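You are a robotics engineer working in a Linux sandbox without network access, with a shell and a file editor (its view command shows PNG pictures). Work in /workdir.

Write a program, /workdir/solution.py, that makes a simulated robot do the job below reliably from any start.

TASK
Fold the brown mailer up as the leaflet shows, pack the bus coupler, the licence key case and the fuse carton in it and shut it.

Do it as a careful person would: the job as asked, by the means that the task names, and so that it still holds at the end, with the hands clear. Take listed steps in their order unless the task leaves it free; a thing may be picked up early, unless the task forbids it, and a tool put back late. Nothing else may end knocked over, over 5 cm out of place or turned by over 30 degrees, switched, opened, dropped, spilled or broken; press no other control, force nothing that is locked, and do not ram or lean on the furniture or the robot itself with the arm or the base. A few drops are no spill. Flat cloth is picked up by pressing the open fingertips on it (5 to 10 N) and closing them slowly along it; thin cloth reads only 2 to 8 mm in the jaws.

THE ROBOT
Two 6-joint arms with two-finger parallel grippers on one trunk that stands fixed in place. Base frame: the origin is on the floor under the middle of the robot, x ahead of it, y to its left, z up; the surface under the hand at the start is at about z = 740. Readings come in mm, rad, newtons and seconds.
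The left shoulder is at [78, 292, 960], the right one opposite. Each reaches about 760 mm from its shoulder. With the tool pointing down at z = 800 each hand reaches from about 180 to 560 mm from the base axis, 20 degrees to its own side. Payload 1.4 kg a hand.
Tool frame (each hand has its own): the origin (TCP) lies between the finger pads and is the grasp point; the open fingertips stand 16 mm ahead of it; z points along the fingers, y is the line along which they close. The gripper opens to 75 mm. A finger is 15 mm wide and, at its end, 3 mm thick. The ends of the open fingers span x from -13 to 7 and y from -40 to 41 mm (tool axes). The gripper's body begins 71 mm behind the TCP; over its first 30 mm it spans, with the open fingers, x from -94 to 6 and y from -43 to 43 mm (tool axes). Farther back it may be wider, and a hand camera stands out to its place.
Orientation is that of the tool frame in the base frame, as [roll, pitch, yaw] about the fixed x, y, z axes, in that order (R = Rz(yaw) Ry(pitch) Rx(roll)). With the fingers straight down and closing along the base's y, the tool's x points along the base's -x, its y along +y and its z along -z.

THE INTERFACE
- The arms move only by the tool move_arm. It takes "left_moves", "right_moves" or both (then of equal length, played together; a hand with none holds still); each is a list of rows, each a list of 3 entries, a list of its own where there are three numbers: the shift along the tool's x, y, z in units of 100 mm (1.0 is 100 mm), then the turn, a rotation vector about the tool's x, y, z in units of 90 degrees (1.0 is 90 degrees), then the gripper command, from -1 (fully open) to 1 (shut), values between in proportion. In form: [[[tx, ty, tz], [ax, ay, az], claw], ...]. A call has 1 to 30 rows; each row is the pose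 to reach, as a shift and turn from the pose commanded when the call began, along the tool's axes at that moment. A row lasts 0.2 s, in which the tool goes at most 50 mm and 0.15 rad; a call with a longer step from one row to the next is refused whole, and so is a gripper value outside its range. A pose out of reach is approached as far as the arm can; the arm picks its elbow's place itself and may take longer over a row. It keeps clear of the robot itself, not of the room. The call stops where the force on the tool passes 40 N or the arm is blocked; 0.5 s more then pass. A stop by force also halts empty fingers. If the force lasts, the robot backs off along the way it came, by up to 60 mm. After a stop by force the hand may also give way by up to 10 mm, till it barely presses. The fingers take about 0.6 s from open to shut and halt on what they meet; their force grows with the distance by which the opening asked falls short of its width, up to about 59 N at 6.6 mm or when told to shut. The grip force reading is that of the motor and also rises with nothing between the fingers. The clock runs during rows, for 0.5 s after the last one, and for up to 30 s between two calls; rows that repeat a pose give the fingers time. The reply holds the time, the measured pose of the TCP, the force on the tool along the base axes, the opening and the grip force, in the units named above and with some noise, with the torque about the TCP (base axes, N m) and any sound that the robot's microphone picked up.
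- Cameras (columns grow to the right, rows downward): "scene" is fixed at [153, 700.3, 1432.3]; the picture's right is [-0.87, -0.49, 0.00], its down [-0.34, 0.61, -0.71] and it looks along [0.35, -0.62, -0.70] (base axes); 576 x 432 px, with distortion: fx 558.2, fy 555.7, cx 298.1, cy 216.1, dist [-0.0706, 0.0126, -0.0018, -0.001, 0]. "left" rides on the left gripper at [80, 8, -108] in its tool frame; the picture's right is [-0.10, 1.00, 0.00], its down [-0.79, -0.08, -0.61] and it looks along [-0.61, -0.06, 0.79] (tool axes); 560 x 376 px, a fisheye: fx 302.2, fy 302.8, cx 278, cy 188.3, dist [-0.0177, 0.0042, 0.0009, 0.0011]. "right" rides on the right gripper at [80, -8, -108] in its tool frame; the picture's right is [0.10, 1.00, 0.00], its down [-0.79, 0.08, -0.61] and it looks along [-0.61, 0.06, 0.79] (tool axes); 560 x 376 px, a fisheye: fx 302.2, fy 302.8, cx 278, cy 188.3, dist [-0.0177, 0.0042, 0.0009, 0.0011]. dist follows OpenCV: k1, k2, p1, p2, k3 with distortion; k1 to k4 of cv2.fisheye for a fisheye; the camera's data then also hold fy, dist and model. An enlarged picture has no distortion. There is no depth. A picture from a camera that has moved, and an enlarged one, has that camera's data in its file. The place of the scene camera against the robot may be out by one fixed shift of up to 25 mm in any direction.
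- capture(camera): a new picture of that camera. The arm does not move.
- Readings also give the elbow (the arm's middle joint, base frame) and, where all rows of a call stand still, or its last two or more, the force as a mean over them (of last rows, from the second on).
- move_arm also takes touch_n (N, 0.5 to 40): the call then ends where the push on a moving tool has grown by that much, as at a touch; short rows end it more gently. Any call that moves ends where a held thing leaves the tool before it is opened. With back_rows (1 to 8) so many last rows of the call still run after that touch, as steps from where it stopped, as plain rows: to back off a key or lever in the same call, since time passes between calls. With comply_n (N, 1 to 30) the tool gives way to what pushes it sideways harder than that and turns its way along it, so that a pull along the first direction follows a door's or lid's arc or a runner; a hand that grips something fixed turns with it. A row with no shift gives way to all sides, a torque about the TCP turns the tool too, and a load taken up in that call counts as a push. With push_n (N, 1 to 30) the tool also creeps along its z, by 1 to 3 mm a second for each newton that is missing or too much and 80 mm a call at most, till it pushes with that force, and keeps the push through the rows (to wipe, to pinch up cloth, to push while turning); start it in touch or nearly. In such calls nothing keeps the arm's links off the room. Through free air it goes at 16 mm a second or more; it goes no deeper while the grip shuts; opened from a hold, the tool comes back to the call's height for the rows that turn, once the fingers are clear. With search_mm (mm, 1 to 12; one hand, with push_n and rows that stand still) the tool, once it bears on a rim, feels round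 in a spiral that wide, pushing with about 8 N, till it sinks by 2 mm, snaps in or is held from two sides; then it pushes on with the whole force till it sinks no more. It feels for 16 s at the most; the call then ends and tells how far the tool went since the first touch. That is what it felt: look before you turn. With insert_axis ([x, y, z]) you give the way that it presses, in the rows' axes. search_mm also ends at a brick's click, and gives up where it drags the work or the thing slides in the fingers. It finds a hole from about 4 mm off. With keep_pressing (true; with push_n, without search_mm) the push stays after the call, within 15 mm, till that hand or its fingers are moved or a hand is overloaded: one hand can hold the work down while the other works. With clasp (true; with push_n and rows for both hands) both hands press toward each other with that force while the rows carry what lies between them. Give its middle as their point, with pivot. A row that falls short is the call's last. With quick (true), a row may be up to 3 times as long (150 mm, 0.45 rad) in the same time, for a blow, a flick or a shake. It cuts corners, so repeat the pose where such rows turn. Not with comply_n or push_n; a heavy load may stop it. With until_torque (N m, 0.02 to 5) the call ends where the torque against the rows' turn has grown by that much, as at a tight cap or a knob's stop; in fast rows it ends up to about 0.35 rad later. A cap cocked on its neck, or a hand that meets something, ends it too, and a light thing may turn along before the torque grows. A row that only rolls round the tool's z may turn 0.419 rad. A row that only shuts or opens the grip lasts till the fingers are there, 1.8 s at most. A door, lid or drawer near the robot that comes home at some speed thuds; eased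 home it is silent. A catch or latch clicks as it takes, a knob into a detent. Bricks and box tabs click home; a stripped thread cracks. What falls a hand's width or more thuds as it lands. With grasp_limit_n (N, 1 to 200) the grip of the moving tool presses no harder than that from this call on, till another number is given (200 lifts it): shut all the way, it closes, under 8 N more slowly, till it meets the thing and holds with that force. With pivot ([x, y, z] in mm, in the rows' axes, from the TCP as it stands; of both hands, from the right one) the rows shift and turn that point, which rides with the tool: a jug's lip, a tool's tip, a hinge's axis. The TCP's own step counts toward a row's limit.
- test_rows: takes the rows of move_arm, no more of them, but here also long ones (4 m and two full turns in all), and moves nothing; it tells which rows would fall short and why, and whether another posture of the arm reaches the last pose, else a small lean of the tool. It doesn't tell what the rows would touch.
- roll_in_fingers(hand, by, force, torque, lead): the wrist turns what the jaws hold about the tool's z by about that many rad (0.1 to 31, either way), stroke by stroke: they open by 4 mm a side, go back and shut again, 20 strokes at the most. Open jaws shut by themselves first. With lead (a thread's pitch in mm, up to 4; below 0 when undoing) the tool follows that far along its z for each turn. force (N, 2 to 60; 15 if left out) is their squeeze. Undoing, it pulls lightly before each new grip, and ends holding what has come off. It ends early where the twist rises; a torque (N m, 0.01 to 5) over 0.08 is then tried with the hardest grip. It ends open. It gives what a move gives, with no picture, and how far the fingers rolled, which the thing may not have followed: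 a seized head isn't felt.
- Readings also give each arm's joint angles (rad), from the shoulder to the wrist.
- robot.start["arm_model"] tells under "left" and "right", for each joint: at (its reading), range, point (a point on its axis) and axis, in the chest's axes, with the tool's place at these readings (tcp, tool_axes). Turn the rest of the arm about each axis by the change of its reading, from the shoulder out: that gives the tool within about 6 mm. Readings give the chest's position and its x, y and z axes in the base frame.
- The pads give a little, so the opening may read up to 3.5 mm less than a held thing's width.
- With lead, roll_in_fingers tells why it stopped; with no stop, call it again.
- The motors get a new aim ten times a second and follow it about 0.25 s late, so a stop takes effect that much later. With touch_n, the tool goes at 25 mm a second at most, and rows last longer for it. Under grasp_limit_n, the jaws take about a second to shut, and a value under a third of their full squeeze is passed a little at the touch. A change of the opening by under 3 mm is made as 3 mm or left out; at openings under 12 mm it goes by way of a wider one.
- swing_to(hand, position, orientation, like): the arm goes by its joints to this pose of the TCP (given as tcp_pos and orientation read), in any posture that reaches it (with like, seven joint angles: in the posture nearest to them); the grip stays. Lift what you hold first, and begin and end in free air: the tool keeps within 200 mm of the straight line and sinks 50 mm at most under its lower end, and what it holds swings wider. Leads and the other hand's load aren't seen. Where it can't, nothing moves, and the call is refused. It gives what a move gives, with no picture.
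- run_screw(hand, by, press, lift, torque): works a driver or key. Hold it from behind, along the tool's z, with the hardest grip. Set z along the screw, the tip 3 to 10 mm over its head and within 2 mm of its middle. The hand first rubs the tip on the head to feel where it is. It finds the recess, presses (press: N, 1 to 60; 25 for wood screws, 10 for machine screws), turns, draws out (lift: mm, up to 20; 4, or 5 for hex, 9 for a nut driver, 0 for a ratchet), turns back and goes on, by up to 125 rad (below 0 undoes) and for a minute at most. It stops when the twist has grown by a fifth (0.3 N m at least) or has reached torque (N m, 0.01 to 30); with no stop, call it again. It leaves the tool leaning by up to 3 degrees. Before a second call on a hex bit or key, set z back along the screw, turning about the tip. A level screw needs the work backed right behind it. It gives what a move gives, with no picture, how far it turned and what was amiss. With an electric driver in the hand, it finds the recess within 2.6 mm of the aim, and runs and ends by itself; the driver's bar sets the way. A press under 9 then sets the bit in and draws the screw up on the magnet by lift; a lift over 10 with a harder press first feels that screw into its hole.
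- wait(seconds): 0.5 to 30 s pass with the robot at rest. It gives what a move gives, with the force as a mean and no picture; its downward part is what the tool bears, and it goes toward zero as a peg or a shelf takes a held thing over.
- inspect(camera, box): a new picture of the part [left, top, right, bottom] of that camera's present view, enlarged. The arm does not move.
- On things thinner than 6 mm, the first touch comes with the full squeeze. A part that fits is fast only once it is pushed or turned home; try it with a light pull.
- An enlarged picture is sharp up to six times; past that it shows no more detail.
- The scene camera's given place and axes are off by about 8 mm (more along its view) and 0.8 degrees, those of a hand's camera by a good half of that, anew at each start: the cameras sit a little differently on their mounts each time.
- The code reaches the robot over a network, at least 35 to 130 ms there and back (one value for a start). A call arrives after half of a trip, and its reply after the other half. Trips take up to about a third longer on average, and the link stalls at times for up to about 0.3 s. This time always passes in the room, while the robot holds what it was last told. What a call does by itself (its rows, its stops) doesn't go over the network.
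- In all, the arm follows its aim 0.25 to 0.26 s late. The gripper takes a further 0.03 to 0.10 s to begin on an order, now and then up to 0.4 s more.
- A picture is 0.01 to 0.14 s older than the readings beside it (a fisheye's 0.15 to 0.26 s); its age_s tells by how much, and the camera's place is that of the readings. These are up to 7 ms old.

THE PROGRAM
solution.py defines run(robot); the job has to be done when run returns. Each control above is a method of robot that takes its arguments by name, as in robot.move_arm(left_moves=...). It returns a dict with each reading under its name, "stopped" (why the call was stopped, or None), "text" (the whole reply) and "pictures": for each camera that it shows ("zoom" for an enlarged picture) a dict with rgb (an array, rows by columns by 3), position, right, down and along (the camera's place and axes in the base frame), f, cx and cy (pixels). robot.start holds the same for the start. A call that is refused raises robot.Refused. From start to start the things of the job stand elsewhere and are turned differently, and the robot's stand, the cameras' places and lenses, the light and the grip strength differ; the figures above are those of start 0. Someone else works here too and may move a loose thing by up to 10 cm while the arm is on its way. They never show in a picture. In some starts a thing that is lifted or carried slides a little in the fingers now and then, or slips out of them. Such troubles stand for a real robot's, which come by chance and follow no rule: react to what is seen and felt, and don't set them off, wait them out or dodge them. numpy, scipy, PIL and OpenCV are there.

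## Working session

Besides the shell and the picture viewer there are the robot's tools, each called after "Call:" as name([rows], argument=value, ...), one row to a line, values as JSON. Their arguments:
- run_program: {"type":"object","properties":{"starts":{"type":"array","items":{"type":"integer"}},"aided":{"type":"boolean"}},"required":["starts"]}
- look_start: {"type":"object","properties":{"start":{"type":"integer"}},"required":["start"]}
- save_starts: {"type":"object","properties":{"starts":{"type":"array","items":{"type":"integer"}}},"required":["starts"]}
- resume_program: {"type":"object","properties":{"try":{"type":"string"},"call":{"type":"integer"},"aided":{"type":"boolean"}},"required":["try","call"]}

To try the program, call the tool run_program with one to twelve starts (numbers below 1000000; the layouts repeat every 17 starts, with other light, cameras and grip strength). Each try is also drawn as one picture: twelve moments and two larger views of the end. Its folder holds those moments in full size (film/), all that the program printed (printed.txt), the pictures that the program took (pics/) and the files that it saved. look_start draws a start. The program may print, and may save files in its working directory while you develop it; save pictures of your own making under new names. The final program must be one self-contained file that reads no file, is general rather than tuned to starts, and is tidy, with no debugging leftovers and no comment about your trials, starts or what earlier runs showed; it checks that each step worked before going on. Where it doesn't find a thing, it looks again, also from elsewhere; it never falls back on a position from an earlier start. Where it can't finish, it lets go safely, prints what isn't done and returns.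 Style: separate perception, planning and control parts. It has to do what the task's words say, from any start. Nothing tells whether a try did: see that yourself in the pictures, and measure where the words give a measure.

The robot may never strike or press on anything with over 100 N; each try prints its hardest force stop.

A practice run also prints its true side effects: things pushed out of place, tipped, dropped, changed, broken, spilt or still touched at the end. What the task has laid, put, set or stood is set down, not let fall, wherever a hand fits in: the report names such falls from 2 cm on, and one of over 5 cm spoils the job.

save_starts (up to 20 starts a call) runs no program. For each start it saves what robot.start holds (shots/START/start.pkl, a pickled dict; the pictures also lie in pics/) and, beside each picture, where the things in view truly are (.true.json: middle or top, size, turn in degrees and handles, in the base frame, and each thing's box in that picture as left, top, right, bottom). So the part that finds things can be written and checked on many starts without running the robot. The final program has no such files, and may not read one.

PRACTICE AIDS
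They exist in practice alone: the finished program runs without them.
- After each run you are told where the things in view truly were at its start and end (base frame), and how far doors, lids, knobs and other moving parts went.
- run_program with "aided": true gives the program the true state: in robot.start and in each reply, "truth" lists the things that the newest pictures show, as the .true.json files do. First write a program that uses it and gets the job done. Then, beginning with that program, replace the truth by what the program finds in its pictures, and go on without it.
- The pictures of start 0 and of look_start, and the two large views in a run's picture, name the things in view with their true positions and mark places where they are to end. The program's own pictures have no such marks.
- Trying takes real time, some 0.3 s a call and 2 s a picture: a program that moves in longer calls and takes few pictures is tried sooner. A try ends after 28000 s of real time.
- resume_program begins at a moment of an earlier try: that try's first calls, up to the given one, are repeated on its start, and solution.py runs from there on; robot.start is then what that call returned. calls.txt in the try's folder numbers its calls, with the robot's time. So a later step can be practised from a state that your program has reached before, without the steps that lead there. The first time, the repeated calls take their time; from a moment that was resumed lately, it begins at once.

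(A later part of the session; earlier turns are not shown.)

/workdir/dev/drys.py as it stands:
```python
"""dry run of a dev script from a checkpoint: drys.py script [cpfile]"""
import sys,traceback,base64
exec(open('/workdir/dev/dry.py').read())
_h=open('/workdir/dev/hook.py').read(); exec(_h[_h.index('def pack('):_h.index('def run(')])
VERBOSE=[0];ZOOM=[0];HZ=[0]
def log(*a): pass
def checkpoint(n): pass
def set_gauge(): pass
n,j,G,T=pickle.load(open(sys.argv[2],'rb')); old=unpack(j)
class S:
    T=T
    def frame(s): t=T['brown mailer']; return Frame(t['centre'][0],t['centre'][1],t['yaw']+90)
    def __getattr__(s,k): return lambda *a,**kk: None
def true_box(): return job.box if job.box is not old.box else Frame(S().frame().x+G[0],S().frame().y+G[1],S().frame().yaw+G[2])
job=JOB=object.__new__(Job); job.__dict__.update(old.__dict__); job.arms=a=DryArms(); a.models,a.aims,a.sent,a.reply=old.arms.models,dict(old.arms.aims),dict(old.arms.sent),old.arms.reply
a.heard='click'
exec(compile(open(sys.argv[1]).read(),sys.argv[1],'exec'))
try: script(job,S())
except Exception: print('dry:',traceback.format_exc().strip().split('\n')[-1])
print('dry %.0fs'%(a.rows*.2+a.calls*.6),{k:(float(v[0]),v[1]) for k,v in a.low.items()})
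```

```bash
cd /workdir; cat src/g_job.py
```

```text
# ======================================================================================
# The job
# ======================================================================================

class Job:
    def __init__(self, robot):
        self.arms = Arms(robot)
        self.box = None
        self.groups, self.frames, self.touches = [], [], []

    # ---- looking ---------------------------------------------------------------------

    def go_home(self, *hands):
        self.arms.swing(**{hand: home_pose(hand) for hand in hands or HANDS})

    def look_from(self, hand, pose):
        self.arms.swing(rest=2, **{hand: pose})
        return self.arms.look(hand)

    def find_blank(self):
        self.go_home()
        self.arms.swing(rest=2, **{hand: survey_pose(hand) for hand in HANDS})
        views = [self.arms.look(hand) for hand in HANDS]
        guess = search_blank(views)
        for view in views:
            sighting = sight_blank(view, guess)
            if sighting:
                self.box = blank_frame(view, sighting)
        if self.box is None:
            raise Failure("the flat mailer was not found")
        self.go_home()

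    def learn_arms(self):
        group = []
        for hand in HANDS:
            for pose in calibration_poses(hand, self.box):
                if self.arms.models[hand].reaches(pose):
                    group.append(sight_blank(self.look_from(hand, pose), self.box))
            self.go_home(hand)
        self.note_sightings(group, self.box)
        self.feel_blank()

    def note_sightings(self, group, frame):
        self.groups.append([sighting for sighting in group if sighting])
        self.frames.append(frame)
        self.recalibrate()

    def recalibrate(self):
        models, self.frames = calibrate(self.groups, self.frames, self.touches)
        self.arms.adopt(models)
        self.box = self.frames[-1]

    def feel_blank(self):
        """Both hands come down on the blank, which tells the true height of the fingertips."""
        grip = Frame(self.box.x, self.box.y, np.clip(wrap(self.box.yaw, 90), -30, 30))
        self.arms.swing(**drag_poses(grip, 90))
        self.arms.move(**drag_poses(grip, 20))
        for height in (2, -3, -8, -13):
            self.arms.move(step=8, **{hand: pressing(pose, 4) for hand, pose in drag_poses(grip, height).items()})
            if all(self.arms.push(hand)[2] < -3.5 for hand in HANDS):
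                break
        self.touches = [(hand, self.arms.read_tip(hand), TABLE_Z + CARD) for hand in HANDS]
        self.lift_off(*HANDS)
        self.recalibrate()

    def look_at_blank(self, guess):
        group = []
        for hand in HANDS:
            view = self.look_from(hand, overview_pose(hand, guess))
            group.append(sight_blank(view, guess) or sight_blank(view, search_blank([view])))
            self.go_home(hand)
            if group[-1]:
                guess = blank_frame(view, group[-1])
        self.note_sightings(group, guess)

    # ---- sliding the blank -----------------------------------------------------------

    def slide_blank(self, goal):
        for _ in range(8):
            turn, shift = wrap(goal.yaw - self.box.yaw), (goal.origin - self.box.origin)[:2]
            if abs(turn) < 7 and np.linalg.norm(shift) < 20:
                return
            self.look_at_blank(self.drag(np.clip(turn, -52, 52), shift))
        raise Failure("the blank could not be turned")

    def drag(self, turn, shift):
        arms, box = self.arms, self.box
        stroke = 1.38 * turn + 5 * np.sign(turn)
        start, end = Frame(box.x, box.y, -stroke / 2), Frame(box.x + shift[0], box.y + shift[1], stroke / 2)
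        arms.swing(**drag_poses(start, 90))
        arms.move(step=15, **{hand: [raised(pose, 10), pressing(pose, 4)] for hand, pose in drag_poses(start, CARD).items()})
        arms.move(step=9, **drag_stroke(start, end))
        self.lift_off(*HANDS)
        self.go_home()
        return Frame(end.x, end.y, box.yaw + turn)

    # ---- holding and lifting ---------------------------------------------------------

    def press(self, hand, pose, down=12):
        self.arms.swing(**{hand: backed_off(raised(pose, 40), 130)})
        self.arms.move(**{hand: [backed_off(raised(pose, 12), 30), raised(pose, 12)]})
        self.arms.move(step=10, **{hand: [pose, pressing(pose, down)]})

    def lift_off(self, *hands):
        tips = {hand: self.arms.tip(hand) for hand in hands}
        self.arms.move(step=15, **{hand: [tip, raised(tip, 10)] for hand, tip in tips.items()})
        self.arms.move(**{hand: [backed_off(raised(tip, 10), 30), backed_off(raised(tip, 40), 100)]
                          for hand, tip in tips.items()})

    def catch_edge(self, flap):
        """Presses one corner of the fingertips against the edge of a flat flap.

        Returns a function that gives the pose which holds that edge at an angle.
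        """
        arms, hand = self.arms, flap.hand

        def beside(out, up, inward=0.0, upward=0.0):
            return flap.cornered(flap.at(flap.length + out, up, 3, inward, upward), *LIFTING_CORNER)

        arms.swing(**{hand: flap.at(flap.length + 14, 100, 5)})
        arms.move(**{hand: beside(12, 12)})
        arms.move(step=8, **{hand: beside(12, -1, upward=-5)})
        table = flap.locate(arms.tip(hand))[1]
        arms.move(step=6, **{hand: [beside(12, table), beside(2, table, flap.preload), beside(2, table, flap.preload, -6)]})
        edge = flap.locate(arms.tip(hand))[0]

        def holding(angle, load, axes=LIFTING_CORNER):
            return raised(flap.cornered(flap.around(edge, angle, 0, 1.5, load, flap.preload), *axes), table)

        return holding

    def scoop(self, flap, height, load):
        """Drags the edge of a long flap up by friction and rolls the fingertips under it.

        The far corner of the fingertips lifts; tilting then brings their near corner below the card.
        """
        holding = self.catch_edge(flap)
        lift = [(0, 3, 10, -10), (0.07, 3, 10, -10), (0.2, 3, 10, -10), (0.33, 3, 10, -10), (0.5, 3, -26, -10),
                (0.65, 28, -26, -5), (0.85, 52, -24, 0), (1, 70, -22, 0)]
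        path = [holding(np.degrees(np.arcsin(share * height / flap.length)), load, axes) for share, *axes in lift]
        self.arms.move(step=12, turn=6, **{flap.hand: path})

    def crease(self, flap, leans, start, top=170, radius=52):
        """With the fingertips behind a flap, folds it over, waits for it to set and lets it back gently."""
        def on_flap(angle, share=1.0):
            return flap.around(radius, angle, np.interp(angle, *leans), 4,
                               share * crease_moment(flap.width, angle) / radius)

        self.arms.move(step=12, **{flap.hand: [on_flap(a) for a in range(start, top + 1, 5)]})
        self.arms.wait(8)
        self.arms.move(step=10, **{flap.hand: [on_flap(a, np.interp(a, (0.47 * top, 0.85 * top), (0, 1)))
                                               for a in np.linspace(top, 0.38 * top, top // 12)]})

    # ---- the leaflet's steps ---------------------------------------------------------

    def turn_sideways(self):
        self.slide_blank(Frame(np.clip(self.box.x, 360, 440), 0, 90))

    def raise_back(self):
        arms, work = self.arms, self.box.turned(-90)
        chain = Flap("left", work, BASE_X, TUCK_END - BASE_X, 2 * EAR_Y)
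        self.press("right", work.pose(0, -28, CARD, tool_axes(0, -50)), 16)
        self.scoop(chain, 60, 0.3)
        arms.move(step=10, left=[chain.around(radius, a, 70, 4, crease_moment(chain.width, a) / radius)
                                 for radius, a in ((170, 26), (135, 40), (90, 48))])
        self.crease(chain, ((55, 100), (70, 45)), 55)
        arms.move(left=[chain.at(70, 45, 60), chain.at(200, 110, 30)])
        self.go_home("left")
        self.lift_off("right")
        self.go_home("right")

    def raise_front(self):
        """A flat front wall is too short to be dragged up: tipping the blank back by its lid lets the fingertips under it."""
        arms, work = self.arms, self.box.turned(-90)
        wall = Flap("right", work, BASE_X, WALL, 2 * EAR_Y, along=-20)
        before_lid, hold = work.pose(-20, 10, 185, tool_axes(-25)), work.pose(-25, 24, CARD, tool_axes(-10))
        arms.swing(right=wall.at(WALL + 60, 80, 50))
        arms.move(left=[work.pose(-120, 250, 200, tool_axes(-10)), work.pose(-120, 0, 200, tool_axes(-10)), before_lid],
                  right=wall.at(WALL + 18, 8, 62))
        arms.move(step=14, left=work.pose(-20, 150, 185, tool_axes(-25)))
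        arms.move(step=15, right=wall.at(WALL - 24, 7, 62))
        arms.move(step=14, left=before_lid)
        arms.move(left=[work.pose(-45, 10, 100, tool_axes(-10)), raised(hold, 15)])
        arms.move(step=10, left=[hold, pressing(hold, 25)])
        arms.move(step=10, right=wall.around(52, 12, 62, 4))
        self.crease(wall, ((55, 90, 140), (62, 45, 55)), 20, 150, 54)
        arms.move(right=[wall.at(70, 60, 40), wall.at(130, 130, 20)])
        self.go_home("right")
        arms.move(step=15, left=[arms.tip("left"), raised(hold, 12)])
        arms.move(left=work.pose(-20, 0, 100, tool_axes(-10)))

    def grip_front(self, hand, along):
        box = self.box
        self.arms.move(**{hand: [front_grip(hand, box, 14, along, 110, 60), front_grip(hand, box, 14, along, 46, 60)]})
        self.arms.move(step=4, rest=2, squeeze=200, **{hand: front_grip(hand, box, 2, along, 46, 0)})

    def hold_front(self, hand, along):
        self.arms.swing(**{hand: front_grip(hand, self.box, 20, along + 100, 160, 60)})
        self.grip_front(hand, along)
        self.arms.move(step=10, **{hand: front_grip(hand, self.box, 2, along, 46, 0, 15)})

    def leave_front(self, hand):
        tip = self.arms.tip(hand)
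        along, box = SIDE[hand] * self.box.to_local(tip.p)[1], self.box
        self.arms.move(step=10, **{hand: tip._replace(gap=0.0)})
        self.arms.move(step=3, rest=2, **{hand: shifted(tip, -8 * box.R[:, 0])._replace(gap=45.0)})
        self.arms.move(**{hand: [front_grip(hand, box, 10, along, 115, 45), front_grip(hand, box, 20, along + 100, 160, 45)]})
        self.go_home(hand)

    def turn_ahead(self, goal):
        """The left hand takes the standing front wall, slides the mailer to a frame and holds it down there."""
        self.grip_front("left", 0)
        way = [between(self.box, goal, t) for t in np.linspace(0, 1, 13)]
        self.arms.move(turn=4, left=[front_grip("left", frame, 2, 0, 46, 0, 2) for frame in way])
        self.arms.move(step=10, left=front_grip("left", goal, 2, 0, 46, 0, 15))
        self.box = goal

    def fold_ear(self, hand, end, wall_angle):
        arms, ear = self.arms, Ear(hand, self.box, end, wall_angle)
        start = shifted(ear.behind(0), (24 if end > 0 else -16) * self.box.R[:, 0])
        outside = shifted(start, 50 * SIDE[hand] * self.box.R[:, 1])
        arms.swing(**{hand: raised(outside, 70)})
        arms.move(**{hand: [outside, start]})
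        arms.move(step=10, **{hand: [ear.behind(a) for a in range(0, 151, 10)]})
        arms.wait(6)
        arms.move(step=8, **{hand: [ear.behind(a, np.interp(a, (85, 145), (0, 1))) for a in range(140, 59, -10)]})
        arms.move(**{hand: backed_off(ear.behind(60, 0), 70)})

    def nudge_back(self, hand):
        """A crease sticks where it is left, within some degrees: this leaves the back wall as upright as it will stay."""
        path = [behind_back(hand, self.box, a) for a in (52, 75, 88, 98, 90, 82, 72, 52)]
        outside = shifted(path[0], 85 * SIDE[hand] * self.box.R[:, 1])
        self.arms.swing(**{hand: raised(outside, 30)})
        self.arms.move(**{hand: [outside, path[0]]})
        self.arms.move(step=7, **{hand: path[1:]})
        self.arms.move(**{hand: [outside, raised(outside, 30)]})

    def raise_side(self, hand):
        """The other hand, which holds the front wall, tilts the mailer so that the fingertips get under the flap."""
        arms, holder = self.arms, OTHER[hand]
        flap = Flap(hand, self.box, BASE_Y, FLAP_END - BASE_Y, 2 * BASE_X, along=-25)
        hold = arms.aims[holder]
        level = hold._replace(force=np.zeros(3))
        arms.swing(**{hand: flap.at(flap.length + 40, 80, 55)})
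        arms.move(step=8, turn=2, **{holder: [level, tilted(level, self.box, hand, 8)]})
        arms.move(**{hand: flap.at(flap.length + 20, 10, 66)})
        arms.move(step=15, **{hand: flap.at(flap.length - 24, 10, 66)})
        arms.move(step=8, turn=2, **{holder: [level, hold]})
        arms.move(step=10, **{hand: [flap.around(radius, a, 66, 4, 0.9) for radius, a in
                                     ((122, 15), (120, 30), (115, 45), (112, 60), (112, 75), (112, 90))]})

    def roll_side(self, hand):
        path = [((93, 45), (60, 110), (-2, -1)), ((92, 47), (42, 96), (-2, -1.5)), ((92, 48), (34, 76), (-1, -2)),
                ((91, 45), (38, 56), (0, -2)), ((91, 36), (50, 36), (0, -2)), ((91, 30), (62, 30), (0, -2))]
        self.insist(hand, [straddle(hand, self.box, *points, force=force) for *points, force in path], step=8, turn=5)

    def insist(self, hand, path, **options):
        """A move in which the jaws are meant to close in on what they hold; the other hand keeps its hold."""
        arms, other = self.arms, OTHER[hand]
        hold = arms.aims[other]
        try:
            arms.move(**options, **{hand: path})
        except Slipped:
            arms.move(**options, **{hand: path if isinstance(path, Pose) else path[-1], other: hold})

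    def lock_side(self, hand):
        """The jaws bring the tab over its slot; the palm presses on the wall; it clicks home as the jaws ease off."""
        arms, box = self.arms, self.box
        arms.move(step=6, turn=4, **{hand: wall_pinch(hand, box, 30, 29, out=77)})
        arms.heard = ""
        for down in (16, 20, 22):
            self.insist(hand, wall_pinch(hand, box, 32, 13), squeeze=200, rest=4)
            self.insist(hand, wall_pinch(hand, box, 30, 0), squeeze=10, rest=5)
            self.insist(hand, [wall_pinch(hand, box, 20, 0, 2), wall_pinch(hand, box, 12, 0, down)], step=5)
            self.insist(hand, wall_pinch(hand, box, 12, 13, down), rest=4)
            if "click" in arms.heard:
                break
        self.insist(hand, wall_pinch(hand, box, 28, 13), step=10)
        arms.move(rest=2, squeeze=200, **{hand: wall_pinch(hand, box, 28, 30)})
        arms.move(**{hand: backed_off(wall_pinch(hand, box, 40, 30), 110)})
        return "click" in arms.heard
```

```bash
cd /workdir; cat src/d_vision.py; cat dev/hook.py dev/build.py dev/o.sh
```

```text
# ======================================================================================
# Perception
# ======================================================================================

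class View:
    """A picture of a hand camera: where the camera was, and what its colours tell."""

    def __init__(self, picture, model, tip):
        self.hand, self.tip = model.hand, tip
        axes = np.column_stack([picture["right"], picture["down"], picture["along"]])
        self.read = vec(*picture["position"]), Rotation.from_matrix(axes).as_matrix()
        self.p, self.R = model.true_camera(tip, self.read)
        self.focal = vec(picture["f"], picture["fy"])
        self.centre = vec(picture["cx"], picture["cy"])
        self.bend = [*picture["dist"][::-1], 1.0]
        self._sort_colours(picture["rgb"])

    def _sort_colours(self, rgb):
        """The gripper's grey body at the lower rim of the picture tells what is neutral."""
        smooth = gaussian_filter(rgb.astype(np.float32), (0.6, 0.6, 0)) + 4
        self.height, self.width = smooth.shape[:2]
        body = smooth[-32:-6, self.width // 2 - 50:self.width // 2 + 50].reshape(-1, 3)
        self.rgb = smooth / np.exp(np.median(np.log(body / body[:, 1:2]), axis=0)).astype(np.float32)
        log = np.log(self.rgb)
        self.red, self.yellow = log[..., 0] - log[..., 1], log[..., 1] - log[..., 2]
        light = self.rgb.mean(axis=2)
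        self.light = light / np.percentile(light, 75)
        self.card = (ramp(self.red, 0.0, 0.09) * ramp(self.yellow, 0.08, 0.16) * ramp(self.yellow, 0.75, 0.55)
                     * ramp(self.light, 0.2, 0.35))
        self.table = ramp(self.red, -0.03, -0.1) * ramp(self.yellow, 0.04, 0.12) * ramp(self.red, -0.36, -0.28)
        grey = (np.abs(self.red) < 0.09) & (np.abs(self.yellow) < 0.11) & (self.light < 0.62)
        grey = cv2.morphologyEx(grey.astype(np.uint8), cv2.MORPH_OPEN, np.ones((5, 5)))
        self.hidden = cv2.dilate(grey, np.ones((7, 7))).astype(np.float32)

    def project(self, points, camera=None):
        p, R = camera or (self.p, self.R)
        q = (np.asarray(points) - p) @ R
        radius = np.hypot(q[..., 0], q[..., 1]) + 1e-9
        angle = np.minimum(np.arctan2(radius, q[..., 2]), 1.5)
        return self.centre + self.focal * q[..., :2] * (angle * np.polyval(self.bend, angle**2) / radius)[..., None]

    def shows(self, pixels, margin=4):
        return np.all((pixels >= margin) & (pixels < vec(self.width, self.height) - margin - 1), axis=-1)

    @staticmethod
    def sample(image, pixels, order=1):
        return map_coordinates(image, [pixels[..., 1], pixels[..., 0]], order=order, mode="nearest")


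def ramp(values, zero, one):
    return np.clip((values - zero) / (one - zero), 0, 1)


class TableMap:
    """A grid over the table: rows along x, columns along y."""

    def __init__(self, cell, x_range=(0, 900), y_range=(-620, 620)):
        self.cell = cell
        x, y = np.meshgrid(np.arange(*x_range, cell), np.arange(*y_range, cell), indexing="ij")
        self.points = np.stack([x, y, np.full(x.shape, TABLE_Z)], axis=-1)

    def paint(self, view, image, height=0.0):
        """A layer of a picture laid on the table, and which cells the picture shows."""
        pixels = view.project(self.points + vec(0, 0, height))
        seen = view.shows(pixels) & (view.sample(view.hidden, pixels, 0) == 0)
        return view.sample(image, pixels), seen


def search_blank(views):
    """The rough place of the flat blank: the best match of its shape to the card in the pictures."""
    grid = TableMap(8.0)
    evidence = np.zeros(grid.points.shape[:2], np.float32)
    for view in views:
        card, seen = grid.paint(view, view.card)
        evidence += seen * (2 * card - 1)
    offsets = TableMap(grid.cell, (-328, 329), (-328, 329)).points
    best = (-np.inf, None)
    for yaw in range(0, 360, 4):
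        local = (offsets @ rot_z(yaw))[..., :2]
        shape = on_blank(local.reshape(-1, 2)).reshape(local.shape[:2]).astype(np.float32)
        score = cv2.filter2D(evidence, -1, 2 * shape - cv2.dilate(shape, np.ones((9, 9))),
                             borderType=cv2.BORDER_CONSTANT)
        at = np.unravel_index(np.argmax(score), score.shape)
        if score[at] > best[0]:
            best = score[at], Frame(*grid.points[at][:2], yaw)
    return best[1]


def find_rim(view, pixels, outward, reach):
    """Near each pixel, the place where card ends in the outward direction, and whether it does."""
    steps = np.arange(-reach - 2, reach + 2.01, 0.5)
    lines = pixels[:, None] + steps[None, :, None] * outward[:, None]
    card = view.sample(view.card, lines)
    drop = edge = card[:, :-8] - card[:, 8:]
    if reach <= 4:
        red = view.sample(view.rgb[..., 0], lines)
        edge = (red[:, 3:-5] - red[:, 5:-3]) * (drop > 0.3)
    rows, at = np.arange(len(pixels)), np.clip(np.argmax(edge, axis=1), 1, edge.shape[1] - 2)
    before, peak, after = edge[rows, at - 1], edge[rows, at], edge[rows, at + 1]
    shift = steps[4:-4][at] + 0.5 * np.clip((before - after) / (2 * (before - 2 * peak + after) - 1e-9), -1, 1)
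    found = pixels + shift[:, None] * outward
    return found, view.shows(found) & (drop[rows, at] > 0.4) & (view.sample(view.hidden, found, 0) == 0)


def pixel_normals(view, points, normals, camera=None):
    """Pixels of points on level rims, and the direction across the rim at each."""
    pixels = view.project(points, camera)
    along = view.project(points + np.cross((0, 0, 1), normals), camera) - pixels
    across = along[:, ::-1] * (1, -1) / (np.linalg.norm(along, axis=1, keepdims=True) + 1e-9)
    return pixels, across * np.sign(np.sum(across * (view.project(points + normals, camera) - pixels), 1))[:, None]


def robust_step(residuals, size, scale, damping):
    """One Gauss-Newton step from zero that gives little weight to residuals beyond scale."""
    r = residuals(np.zeros(size))
    J = np.column_stack([(residuals(0.1 * unit) - r) / 0.1 for unit in np.eye(size)])
    weights = 1 / (1 + (r / scale)**2)
    return -np.linalg.solve(J.T @ (J * weights[:, None]) + damping * np.eye(size), J.T @ (weights * r))


Sighting = namedtuple("Sighting", "hand tip read p R")


def sight_blank(view, guess):
    """The camera's place and axes in the frame of the flat blank; None if its outline doesn't fit."""
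    points, normals = BLANK_RIM
    p, R = guess.to_local(view.p), guess.R.T @ view.R
    for reach in (30, 24, 16, 10, 6, 4, 3, 3):
        pixels, across = pixel_normals(view, points, normals, (p, R))
        found, good = find_rim(view, pixels, across, reach)
        if good.sum() < 60:
            return None

        def misses(x):
            camera = p + x[:3], from_rotvec(x[3:] / 200) @ R
            return np.sum((view.project(points[good], camera) - found[good]) * across[good], axis=1)

        for _ in range(4):
            x = robust_step(misses, 6, max(0.5, reach / 4), 0.3 if reach > 6 else 0.02)
            p, R = p + x[:3], from_rotvec(x[3:] / 200) @ R
    close = np.sum(np.abs(misses(np.zeros(6))) < 0.7)
    open_to_view = np.sum(view.shows(pixels) & (view.sample(view.hidden, pixels, 0) == 0))
    return Sighting(view.hand, view.tip, view.read, p, R) if close > max(70, 0.55 * open_to_view) else None


def blank_frame(view, sighting):
    """Where the blank lies by one picture."""
    R = view.R @ sighting.R.T
    yaw = np.degrees(np.arctan2(R[1, 0] - R[0, 1], R[0, 0] + R[1, 1]))
    return Frame(*(view.p - R @ sighting.p)[:2], yaw)


def calibrate(groups, frames, touches):
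    """The arm models and blank frames that explain what was seen and felt.

    There is one group of sightings for each frame; a touch is a hand, its pose read and the true height.
    """
    count = len(ArmModel.SPREAD)

    def unpack(x):
        models = {hand: ArmModel(hand, ArmModel.USUAL + ArmModel.SPREAD * x[i * count:(i + 1) * count])
                  for i, hand in enumerate(HANDS)}
        moves = x[2 * count:].reshape(-1, 3)
        return models, [Frame(f.x + m[0], f.y + m[1], f.yaw + m[2]) for f, m in zip(frames, moves)]

    def misses(x):
        models, placed = unpack(x)
        result = [x[:2 * count], [(models[hand].true_tip(*tip)[0][2] - z) / 0.6 for hand, tip, z in touches]]
        for group, frame in zip(groups, placed):
            for seen in group:
                p, R = models[seen.hand].true_camera(seen.tip, seen.read)
                turn = to_rotvec(frame.R @ seen.R @ R.T)
                result += [(frame.to_world(seen.p) - p + np.cross(turn, 200 * R[:, 2])) / 0.7, np.degrees(turn) / 0.15]
        return np.concatenate(result)

    x = np.zeros(2 * count + 3 * len(frames))
    for scale in (100, 100, 4, 3):
        x = x + robust_step(lambda step: misses(x + step), len(x), scale, 1e-4)
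    return unpack(x)


# ---------------- dev harness
import pickle,base64,builtins,traceback
np.set_printoptions(suppress=True,precision=1,linewidth=220)
_out=open('out.txt','w')
def log(*a): builtins.print(*a,file=_out,flush=True)
SHORT={'front wall':'F','back wall':'B','lid':'L','tuck flap':'T'}
class Spy:
    def __init__(s,robot,n=0): s.r=robot; s.n=n; s.start=robot.start; s.T={}; s.scene=None; s.take(robot.start); s.L=[]
    def take(s,r):
        for t in r.get('truth',[]): s.T[t['name']]=t
        s.fresh={t['name'] for t in r.get('truth',[])}
    def __getattr__(s,k):
        f=getattr(s.r,k)
        if not callable(f) or k=='Refused': return f
        def g(**a):
            r=f(**a); s.n+=1; s.take(r); s.reply=r
            if k=='move_arm': s.L.append((s.n,{k:v for k,v in r.items() if k!='pictures'}))
            return r
        return g
    def angles(s):
        return ' '.join('%s=%.0f'%(SHORT.get(n[13:],''.join(w[0] for w in n.split()[2:])),t['now']) for n,t in sorted(s.T.items()) if 'now' in t and abs(t['now'])>1.5 and n in s.fresh)
    def frame(s):
        t=s.T['brown mailer']; return Frame(t['centre'][0],t['centre'][1],t['yaw']+90)
    def zoom(s,p,half):
        if s.scene is None: s.scene=s.capture(camera='scene')['pictures']['scene']
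        c=s.scene; d=np.asarray(p)-c['position']; z=d@c['along']; x,y=d@c['right']/z,d@c['down']/z
        k=1+c['dist'][0]*(x*x+y*y); u,v=c['cx']+c['f']*x*k,c['cy']+c['fy']*y*k; w=half*c['f']/z
        H,W=c['rgb'].shape[:2]; u=np.clip(u,w,W-w); v=np.clip(v,w*.75,H-w*.75)
        s.inspect(camera='scene',box=[int(u-w),int(v-w*.75),int(u+w),int(v+w*.75)])
VERBOSE=[False]; ZOOM=[None]; GAUGE=[None]; HZ=[None]
_play=Arms._play
WANT={}
def AIM(self,h,rows): return WANT[h].p
_move,_swing=Arms.move,Arms.swing
def spy_move(self,*a,**k):
    WANT.update({h:(k[h] if isinstance(k[h],Pose) else k[h][-1]) for h in HANDS if h in k}); return _move(self,*a,**k)
def spy_swing(self,*a,**k):
    WANT.update({h:k[h] for h in HANDS if h in k}); return _swing(self,*a,**k)
Arms.move,Arms.swing=spy_move,spy_swing
def spy_play(self,rows,rest,**o):
    try: _play(self,rows,rest,**o)
    finally:
        r=self.robot
        if r.L: r.L[-1][1]['cmd']={h:inverse(h,*self.sent[h])[0] for h in HANDS}
        if VERBOSE[0] and JOB.box:
            f=JOB.box; m=r.T.get('brown mailer')
            s=' '.join('%s %s d%s F%s'%(h[0],np.round(f.to_local(self.tip(h).p)).astype(int),np.round(f.R.T@(self.tip(h).p-AIM(self,h,rows))).astype(int),np.round(f.R.T@self.push(h),1))+(' g%.0f/%.0f'%(rows[h][-1].gap,self.opening(h)) if self.opening(h)>1 else '') for h in rows)
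            snd=[l for l in self.reply['text'].split('\n') if any(w in l for w in ('sound','click','hear','thud','stopped','short'))]
            log(r.n,s,'|',r.angles(),'|',m and '%s %.0f'%(np.round(f.to_local(m['centre'])).astype(int),wrap(m['yaw']+90-f.yaw))+(' tilt %s'%m['tilt'] if m['tilt'] else ''),*snd)
        if ZOOM[0] and JOB.box and min(self.tip(h).p[2] for h in rows)<TABLE_Z+ZOOM[0][2]: r.zoom(JOB.box.to_world(ZOOM[0][0]),ZOOM[0][1])
        if HZ[0]:
            h,w=HZ[0]; r.inspect(camera=h,box=[max(0,278-w),max(0,164-int(w*.75)),min(560,278+w),min(376,164+int(w*.75))]) if w else r.capture(camera=h)
Arms._play=spy_play
def true_box():
    """truth in the calibrated gauge"""
    t=JOB.arms.robot.frame(); g=GAUGE[0]
    return Frame(t.x+g[0],t.y+g[1],t.yaw+g[2])
def set_gauge():
    t=JOB.arms.robot.frame(); b=JOB.box; GAUGE[0]=(b.x-t.x,b.y-t.y,wrap(b.yaw-t.yaw)); log('gauge',np.array(GAUGE[0]))
def checkpoint(name):
    a=JOB.arms; r=a.robot; a.robot=None; rep=a.reply; a.reply={k:v for k,v in rep.items() if k not in('pictures','truth')}; a.heard=''
    pickle.dump((r.n,pack(JOB),GAUGE[0],r.T),open('cp_%s.pkl'%name,'wb')); a.robot=r; a.reply=rep
    log('== checkpoint',name,'call',r.n,'t=%.0f'%rep['time'],JOB.box,r.T.get('brown mailer') and r.frame(),r.angles())
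def pack(o):
    if isinstance(o,tuple) and hasattr(o,'_fields'): return ('@t',type(o).__name__,[pack(v) for v in o])
    if isinstance(o,(list,tuple)): return ('@l',isinstance(o,list),[pack(v) for v in o])
    if isinstance(o,dict): return {k:pack(v) for k,v in o.items()}
    if hasattr(o,'__dict__') and type(o).__name__ in globals(): return None if type(o).__name__=='View' else ('@o',type(o).__name__,pack(o.__dict__))
    return o
def unpack(o):
    if isinstance(o,dict): return {k:unpack(v) for k,v in o.items()}
    if isinstance(o,tuple):
        if o[0]=='@t': return globals()[o[1]](*map(unpack,o[2]))
        if o[0]=='@l': return (list if o[1] else tuple)(map(unpack,o[2]))
        x=object.__new__(globals()[o[1]]); x.__dict__=unpack(o[2]); return x
    return o
def run(robot):
    global JOB
    spy=Spy(robot); JOB=Job(spy)
    if STATE:
        n,j,GAUGE[0],T=pickle.loads(base64.b64decode(STATE)); old=unpack(j); JOB.arms.__dict__.update({k:v for k,v in old.arms.__dict__.items() if k!='robot'})
        JOB.__dict__.update({k:v for k,v in old.__dict__.items() if k!='arms'}); spy.n=n; spy.T={**T,**spy.T}
    try: script(JOB,spy)
    except Exception: log(traceback.format_exc()[-900:])
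    pickle.dump(spy.L,open('log.pkl','wb'))
"""build.py script.py [RUN[_startS] checkpoint]"""
import sys,glob,base64,pickle
src=''.join(open(f).read() for f in sorted(glob.glob('/workdir/src/[a-h]_*.py')))
state=None
if len(sys.argv)>2:
    f=sorted(glob.glob('/workdir/runs/%s*/cp_%s.pkl'%(sys.argv[2].zfill(3),sys.argv[3])))[0]; b=open(f,'rb').read(); state=base64.b64encode(b).decode()
    print('resume',f.split('/')[3],pickle.loads(b)[0])
out=src+open('/workdir/dev/hook.py').read()+'\nSTATE=%r\n'%state+open(sys.argv[1]).read()
compile(out,'s','exec'); open('/workdir/solution.py','w').write(out)
if len(sys.argv)>2:
    import subprocess; sys.stdout.flush(); subprocess.run(['python3','/workdir/dev/drys.py',sys.argv[1],f])
#!/bin/bash
# last run's log, short
cd /workdir; for d in $(ls -d runs/$(ls runs | tail -1 | cut -c1-3)*); do echo $d; cat $d/out.txt | cut -c1-${1:-150} | grep -v ' 23[0-9]\] d'; done
```

```bash
cd /workdir; cat dev/dry.py dev/clear.py dev/s1.py dev/s2.py dev/s3.py dev/lib.py; ls runs | tail -8; ls runs/069_start4 runs/069_start4/film runs/069_start4/pics | head -60
```

```text
# offline dry run of job steps: reach and (optionally) clearance
exec(open('/workdir/dev/lib.py').read()); exec(open('/workdir/dev/clear.py').read())
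import pickle,inspect as _insp
class DryArms(Arms):
    def __init__(s):
        s.models={h:ArmModel(h) for h in HANDS}; s.aims={h:home_pose(h) for h in HANDS}
        s.sent={h:forward(h,s.models[h].joints_for(s.aims[h])[0]) for h in HANDS}; s.heard=''; s.rows=0; s.calls=0; s.log=[]; s.low={}
    def read_tip(s,h): return s.sent[h]
    def tip(s,h): return s.aims[h]._replace(force=np.zeros(3))
    def opening(s,h): return s.aims[h].gap
    def push(s,h): return s.aims[h].force
    def wait(s,t): s.rows+=5*t
    def _joints(s,h,pose):
        q,m=s.models[h].joints_for(pose); cam=pose.p+pose.R@vec(80,0,-124)
        if m<0.1 or (cam[0]<190 and cam[2]<960):
            fr=[f for f in _insp.stack() if f.function not in('_joints','_subdivide','move','swing','<genexpr>','<dictcomp>')][0]
            k=(fr.function,fr.lineno,h); s.low[k]=min(s.low.get(k,(9,999))[0],round(m,2)),min(s.low.get(k,(9,999))[1],int(cam[0]) if cam[2]<960 else 999)
        return q
    def _play(s,rows,rest,**o):
        n=max(map(len,rows.values()))+rest; s.rows+=n; s.calls+=1
        fr=[f for f in _insp.stack() if f.function not in('_play','move','swing')][0]
        s.log.append((fr.function,fr.lineno,{h:s.aims[h] for h in HANDS},rows)); s.sent.update({h:p[-1][:2] for h,p in rows.items()})
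def dry(box,steps,show=False,**attrs):
    j=object.__new__(Job); j.arms=DryArms(); j.box=box; j.__dict__.update(attrs)
    for st in steps: getattr(j,st)() if isinstance(st,str) else st(j)
    print(box,'%.0fs'%(j.arms.rows*.2+j.arms.calls*.6),j.arms.low); return j
def sweep(j,angles,ignore=(),limit=15,every=2):
    for fn,ln,aims,rows in j.arms.log:
        for h,path in rows.items():
            oth=rows.get(OTHER[h]); res=[clear(p,j.box,angles,ignore,tip=True,other=oth[min(i,len(oth)-1)] if oth else aims[OTHER[h]]) for i,p in list(enumerate(path))[::-every]]
            a=min(res,key=lambda r:float(r.split()[0])); b=min(res,key=lambda r:float(r.split('hands')[1].split()[0]))
            if float(a.split()[0])<limit or float(b.split('hands')[1].split()[0])<limit: print(' ',fn,ln,h[0],a.split('|')[0],'|',b.split('|')[1])
# offline clearance of the hand against the mailer model / other hand
from scipy.spatial import cKDTree
def hand_cloud(gap):
    P=[];tag=[]
    for up in list(range(0,30,3))+list(range(30,88,6)):
        xs=np.interp(up,(0,46,69,87),(-6,-45,-94,-94)); th=np.interp(up,(0,26,69,87),(2,6,23.5,23.5))
        for x in np.linspace(xs,6,max(3,int((6-xs)/7))):
            for s in (1,-1):
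                for y in (gap/2,gap/2+th): P.append((x,s*y,-up)); tag.append('tip' if up<12 else 'finger%d'%up)
    for up in range(87,185,8):
        for x in np.linspace(-94,6,12):
            for y in np.linspace(-43,43,11):
                if (abs(y)==43 or x in(-94,6) or up==87) and (up<120 or np.hypot(x+44,y)<60): P.append((x,y,-up)); tag.append('body')
    for x in (6,20,35,50,60,70,80,90,100):
        for y in (-22,0,22):
            for up in (108,124,145):
                if x>=60 or (up==124): P.append((x,y,-up)); tag.append('cam')
    return np.array(P,float),np.array(tag)
def world_cloud(pose):
    P,t=hand_cloud(pose.gap); return pose.p+P@pose.R.T,t
_pp={}
for n,pn in PANELS.items():
    o=np.array(pn.outline); g=np.stack(np.meshgrid(np.arange(o[:,0].min(),o[:,0].max(),2.5),np.arange(o[:,1].min(),o[:,1].max(),2.5)),-1).reshape(-1,2)+.01
    g=np.vstack([g[inside(pn.outline,g)],rim_points(pn.outline,2.5)[0]]); _pp[n]=np.column_stack([g,np.full(len(g),1.5)])
def box_cloud(frame,angles,ignore=()):
    pl=fold(angles); N=[n for n in PANELS if not any(n.endswith(i) for i in ignore)]
    return frame.to_world(np.vstack([_pp[n]@pl[n][0].T+pl[n][1] for n in N])),np.concatenate([[n]*len(_pp[n]) for n in N])
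def clear(pose,frame,angles,ignore=(),tip=False,other=None,hand=None):
    P,t=world_cloud(pose); B,n=box_cloud(frame,angles,ignore)
    k=np.ones(len(P),bool) if tip else t!='tip'
    d,i=cKDTree(B).query(P[k]); j=np.argmin(d); s='%4.0f %s-%s'%(d[j]-1.5,t[k][j],n[i[j]])
    s+=' table %.0f'%(P[t!='tip'][:,2].min()-TABLE_Z)
    if other is not None:
        Q,u=world_cloud(other); d,i=cKDTree(Q).query(P); j=np.argmin(d); s+=' | hands %.0f %s-%s'%(d[j],t[j],u[i[j]])
    if hand: s+=' | reach %.2f camx %.0f'%(ArmModel(hand).joints_for(pose)[1],(pose.p+pose.R@vec(80,0,-124))[0])
    return s
def both(**k): 
    o={}
    for n,v in k.items():
        n=n.replace('_',' ')
        if n in PANELS: o[n]=v
        else: o['left '+n]=o['right '+n]=v
    return o
def draw(fn,scenes,size=330):
    """scenes: list of (frame, angles, poses); three orthographic views each"""
    im=np.full((size*len(scenes),size*3,3),255,np.uint8)
    for r,(f,a,poses) in enumerate(scenes):
        L=[(f.to_local(box_cloud(f,a)[0]),(60,110,170))]+[(f.to_local(world_cloud(p)[0]),c) for p,c in zip(poses,[(200,0,0),(0,140,0)])]
        for c,(i,j,o) in enumerate([(0,2,-120),(1,2,-120),(1,0,0)]):
            for P,col in L:
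                u=((P[:,i])*.7+size/2).astype(int); v=(size/2-(P[:,j]+o)*.7).astype(int); k=(u>=0)&(u<size)&(v>=0)&(v<size)
                im[r*size+v[k],c*size+u[k]]=col
    cv2.imwrite(fn,im)
def script(job,spy):
    job.find_blank(); log(job.box,spy.frame())
    job.learn_arms(); log(job.box,[len(g) for g in job.groups],[job.arms.models[h].true_tip(*t)[0][2] for h,t,z in job.touches]); checkpoint('cal')
    VERBOSE[0]=True
    job.turn_sideways(); set_gauge(); log([len(g) for g in job.groups]); 
    checkpoint('side')
    ZOOM[0]=((60,0,80),200,100)
    job.raise_back(); checkpoint('back'); job.box=true_box()
    job.raise_front(); checkpoint('front')
def script(job,spy):
    VERBOSE[0]=True
    log(job.lock_side('left')); VERBOSE[0]=False; job.go_home('left')
    job.leave_front('right'); job.box=true_box(); checkpoint('left')
    job.hold_front('left',40); job.box=true_box(); VERBOSE[0]=True
    job.nudge_back('right'); job.box=true_box()
    job.raise_side('right');job.box=true_box(); job.roll_side('right'); job.box=true_box(); log(job.lock_side('right')); job.go_home('right')
    job.leave_front('left'); job.box=true_box(); checkpoint('sides')
def script(job,spy):
    VERBOSE[0]=True
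    arms, work = job.arms, job.box.turned(-90)
    chain = Flap("left", work, BASE_X, TUCK_END - BASE_X, 2 * EAR_Y)
    way_out = [chain.at(70, 45, 60), chain.at(200, 110, 30)]
    job.press("right", work.pose(0, -28, CARD, tool_axes(0, -50)), 16)
    arms.swing(left=way_out[1])
    arms.move(left=[way_out[0], chain.around(52, 45, 70, 4)])
    def on(a,f=0): return chain.around(52,a,np.interp(a,(55,100),(70,45)),4,f)
    for top in (78,88,100,112,125):
        arms.move(step=10,left=[on(a,max(0,a-68)*.085) for a in np.linspace(60,top,6)])
        arms.wait(1)
        arms.move(step=5,left=[on(a,max(0,a-68)*.085) for a in np.linspace(top,58,8)])
    arms.wait(20); log(spy.angles())
    arms.wait(30); log(spy.angles())
    arms.wait(30); log(spy.angles())
import glob
exec(''.join(open(f).read() for f in sorted(glob.glob('/workdir/src/[a-h]_*.py'))))
np.set_printoptions(suppress=True,precision=2,linewidth=200)
062_start4
063_start4
064_start4
065_start4
066_start4
067_start4
068_start4
069_start4
runs/069_start4:
calls.txt
cp_left.pkl
cp_sides.pkl
film
film.png
log.pkl
out.txt
printed.txt
solution.py

runs/069_start4/film:
00_466s.png
01_466s.png
02_491s.png
03_491s.png
04_518s.png
05_518s.png
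06_550s.png
07_550s.png
08_580s.png
09_580s.png
10_584s.png
11_584s.pngls: cannot access 'runs/069_start4/pics': No such file or directory
```

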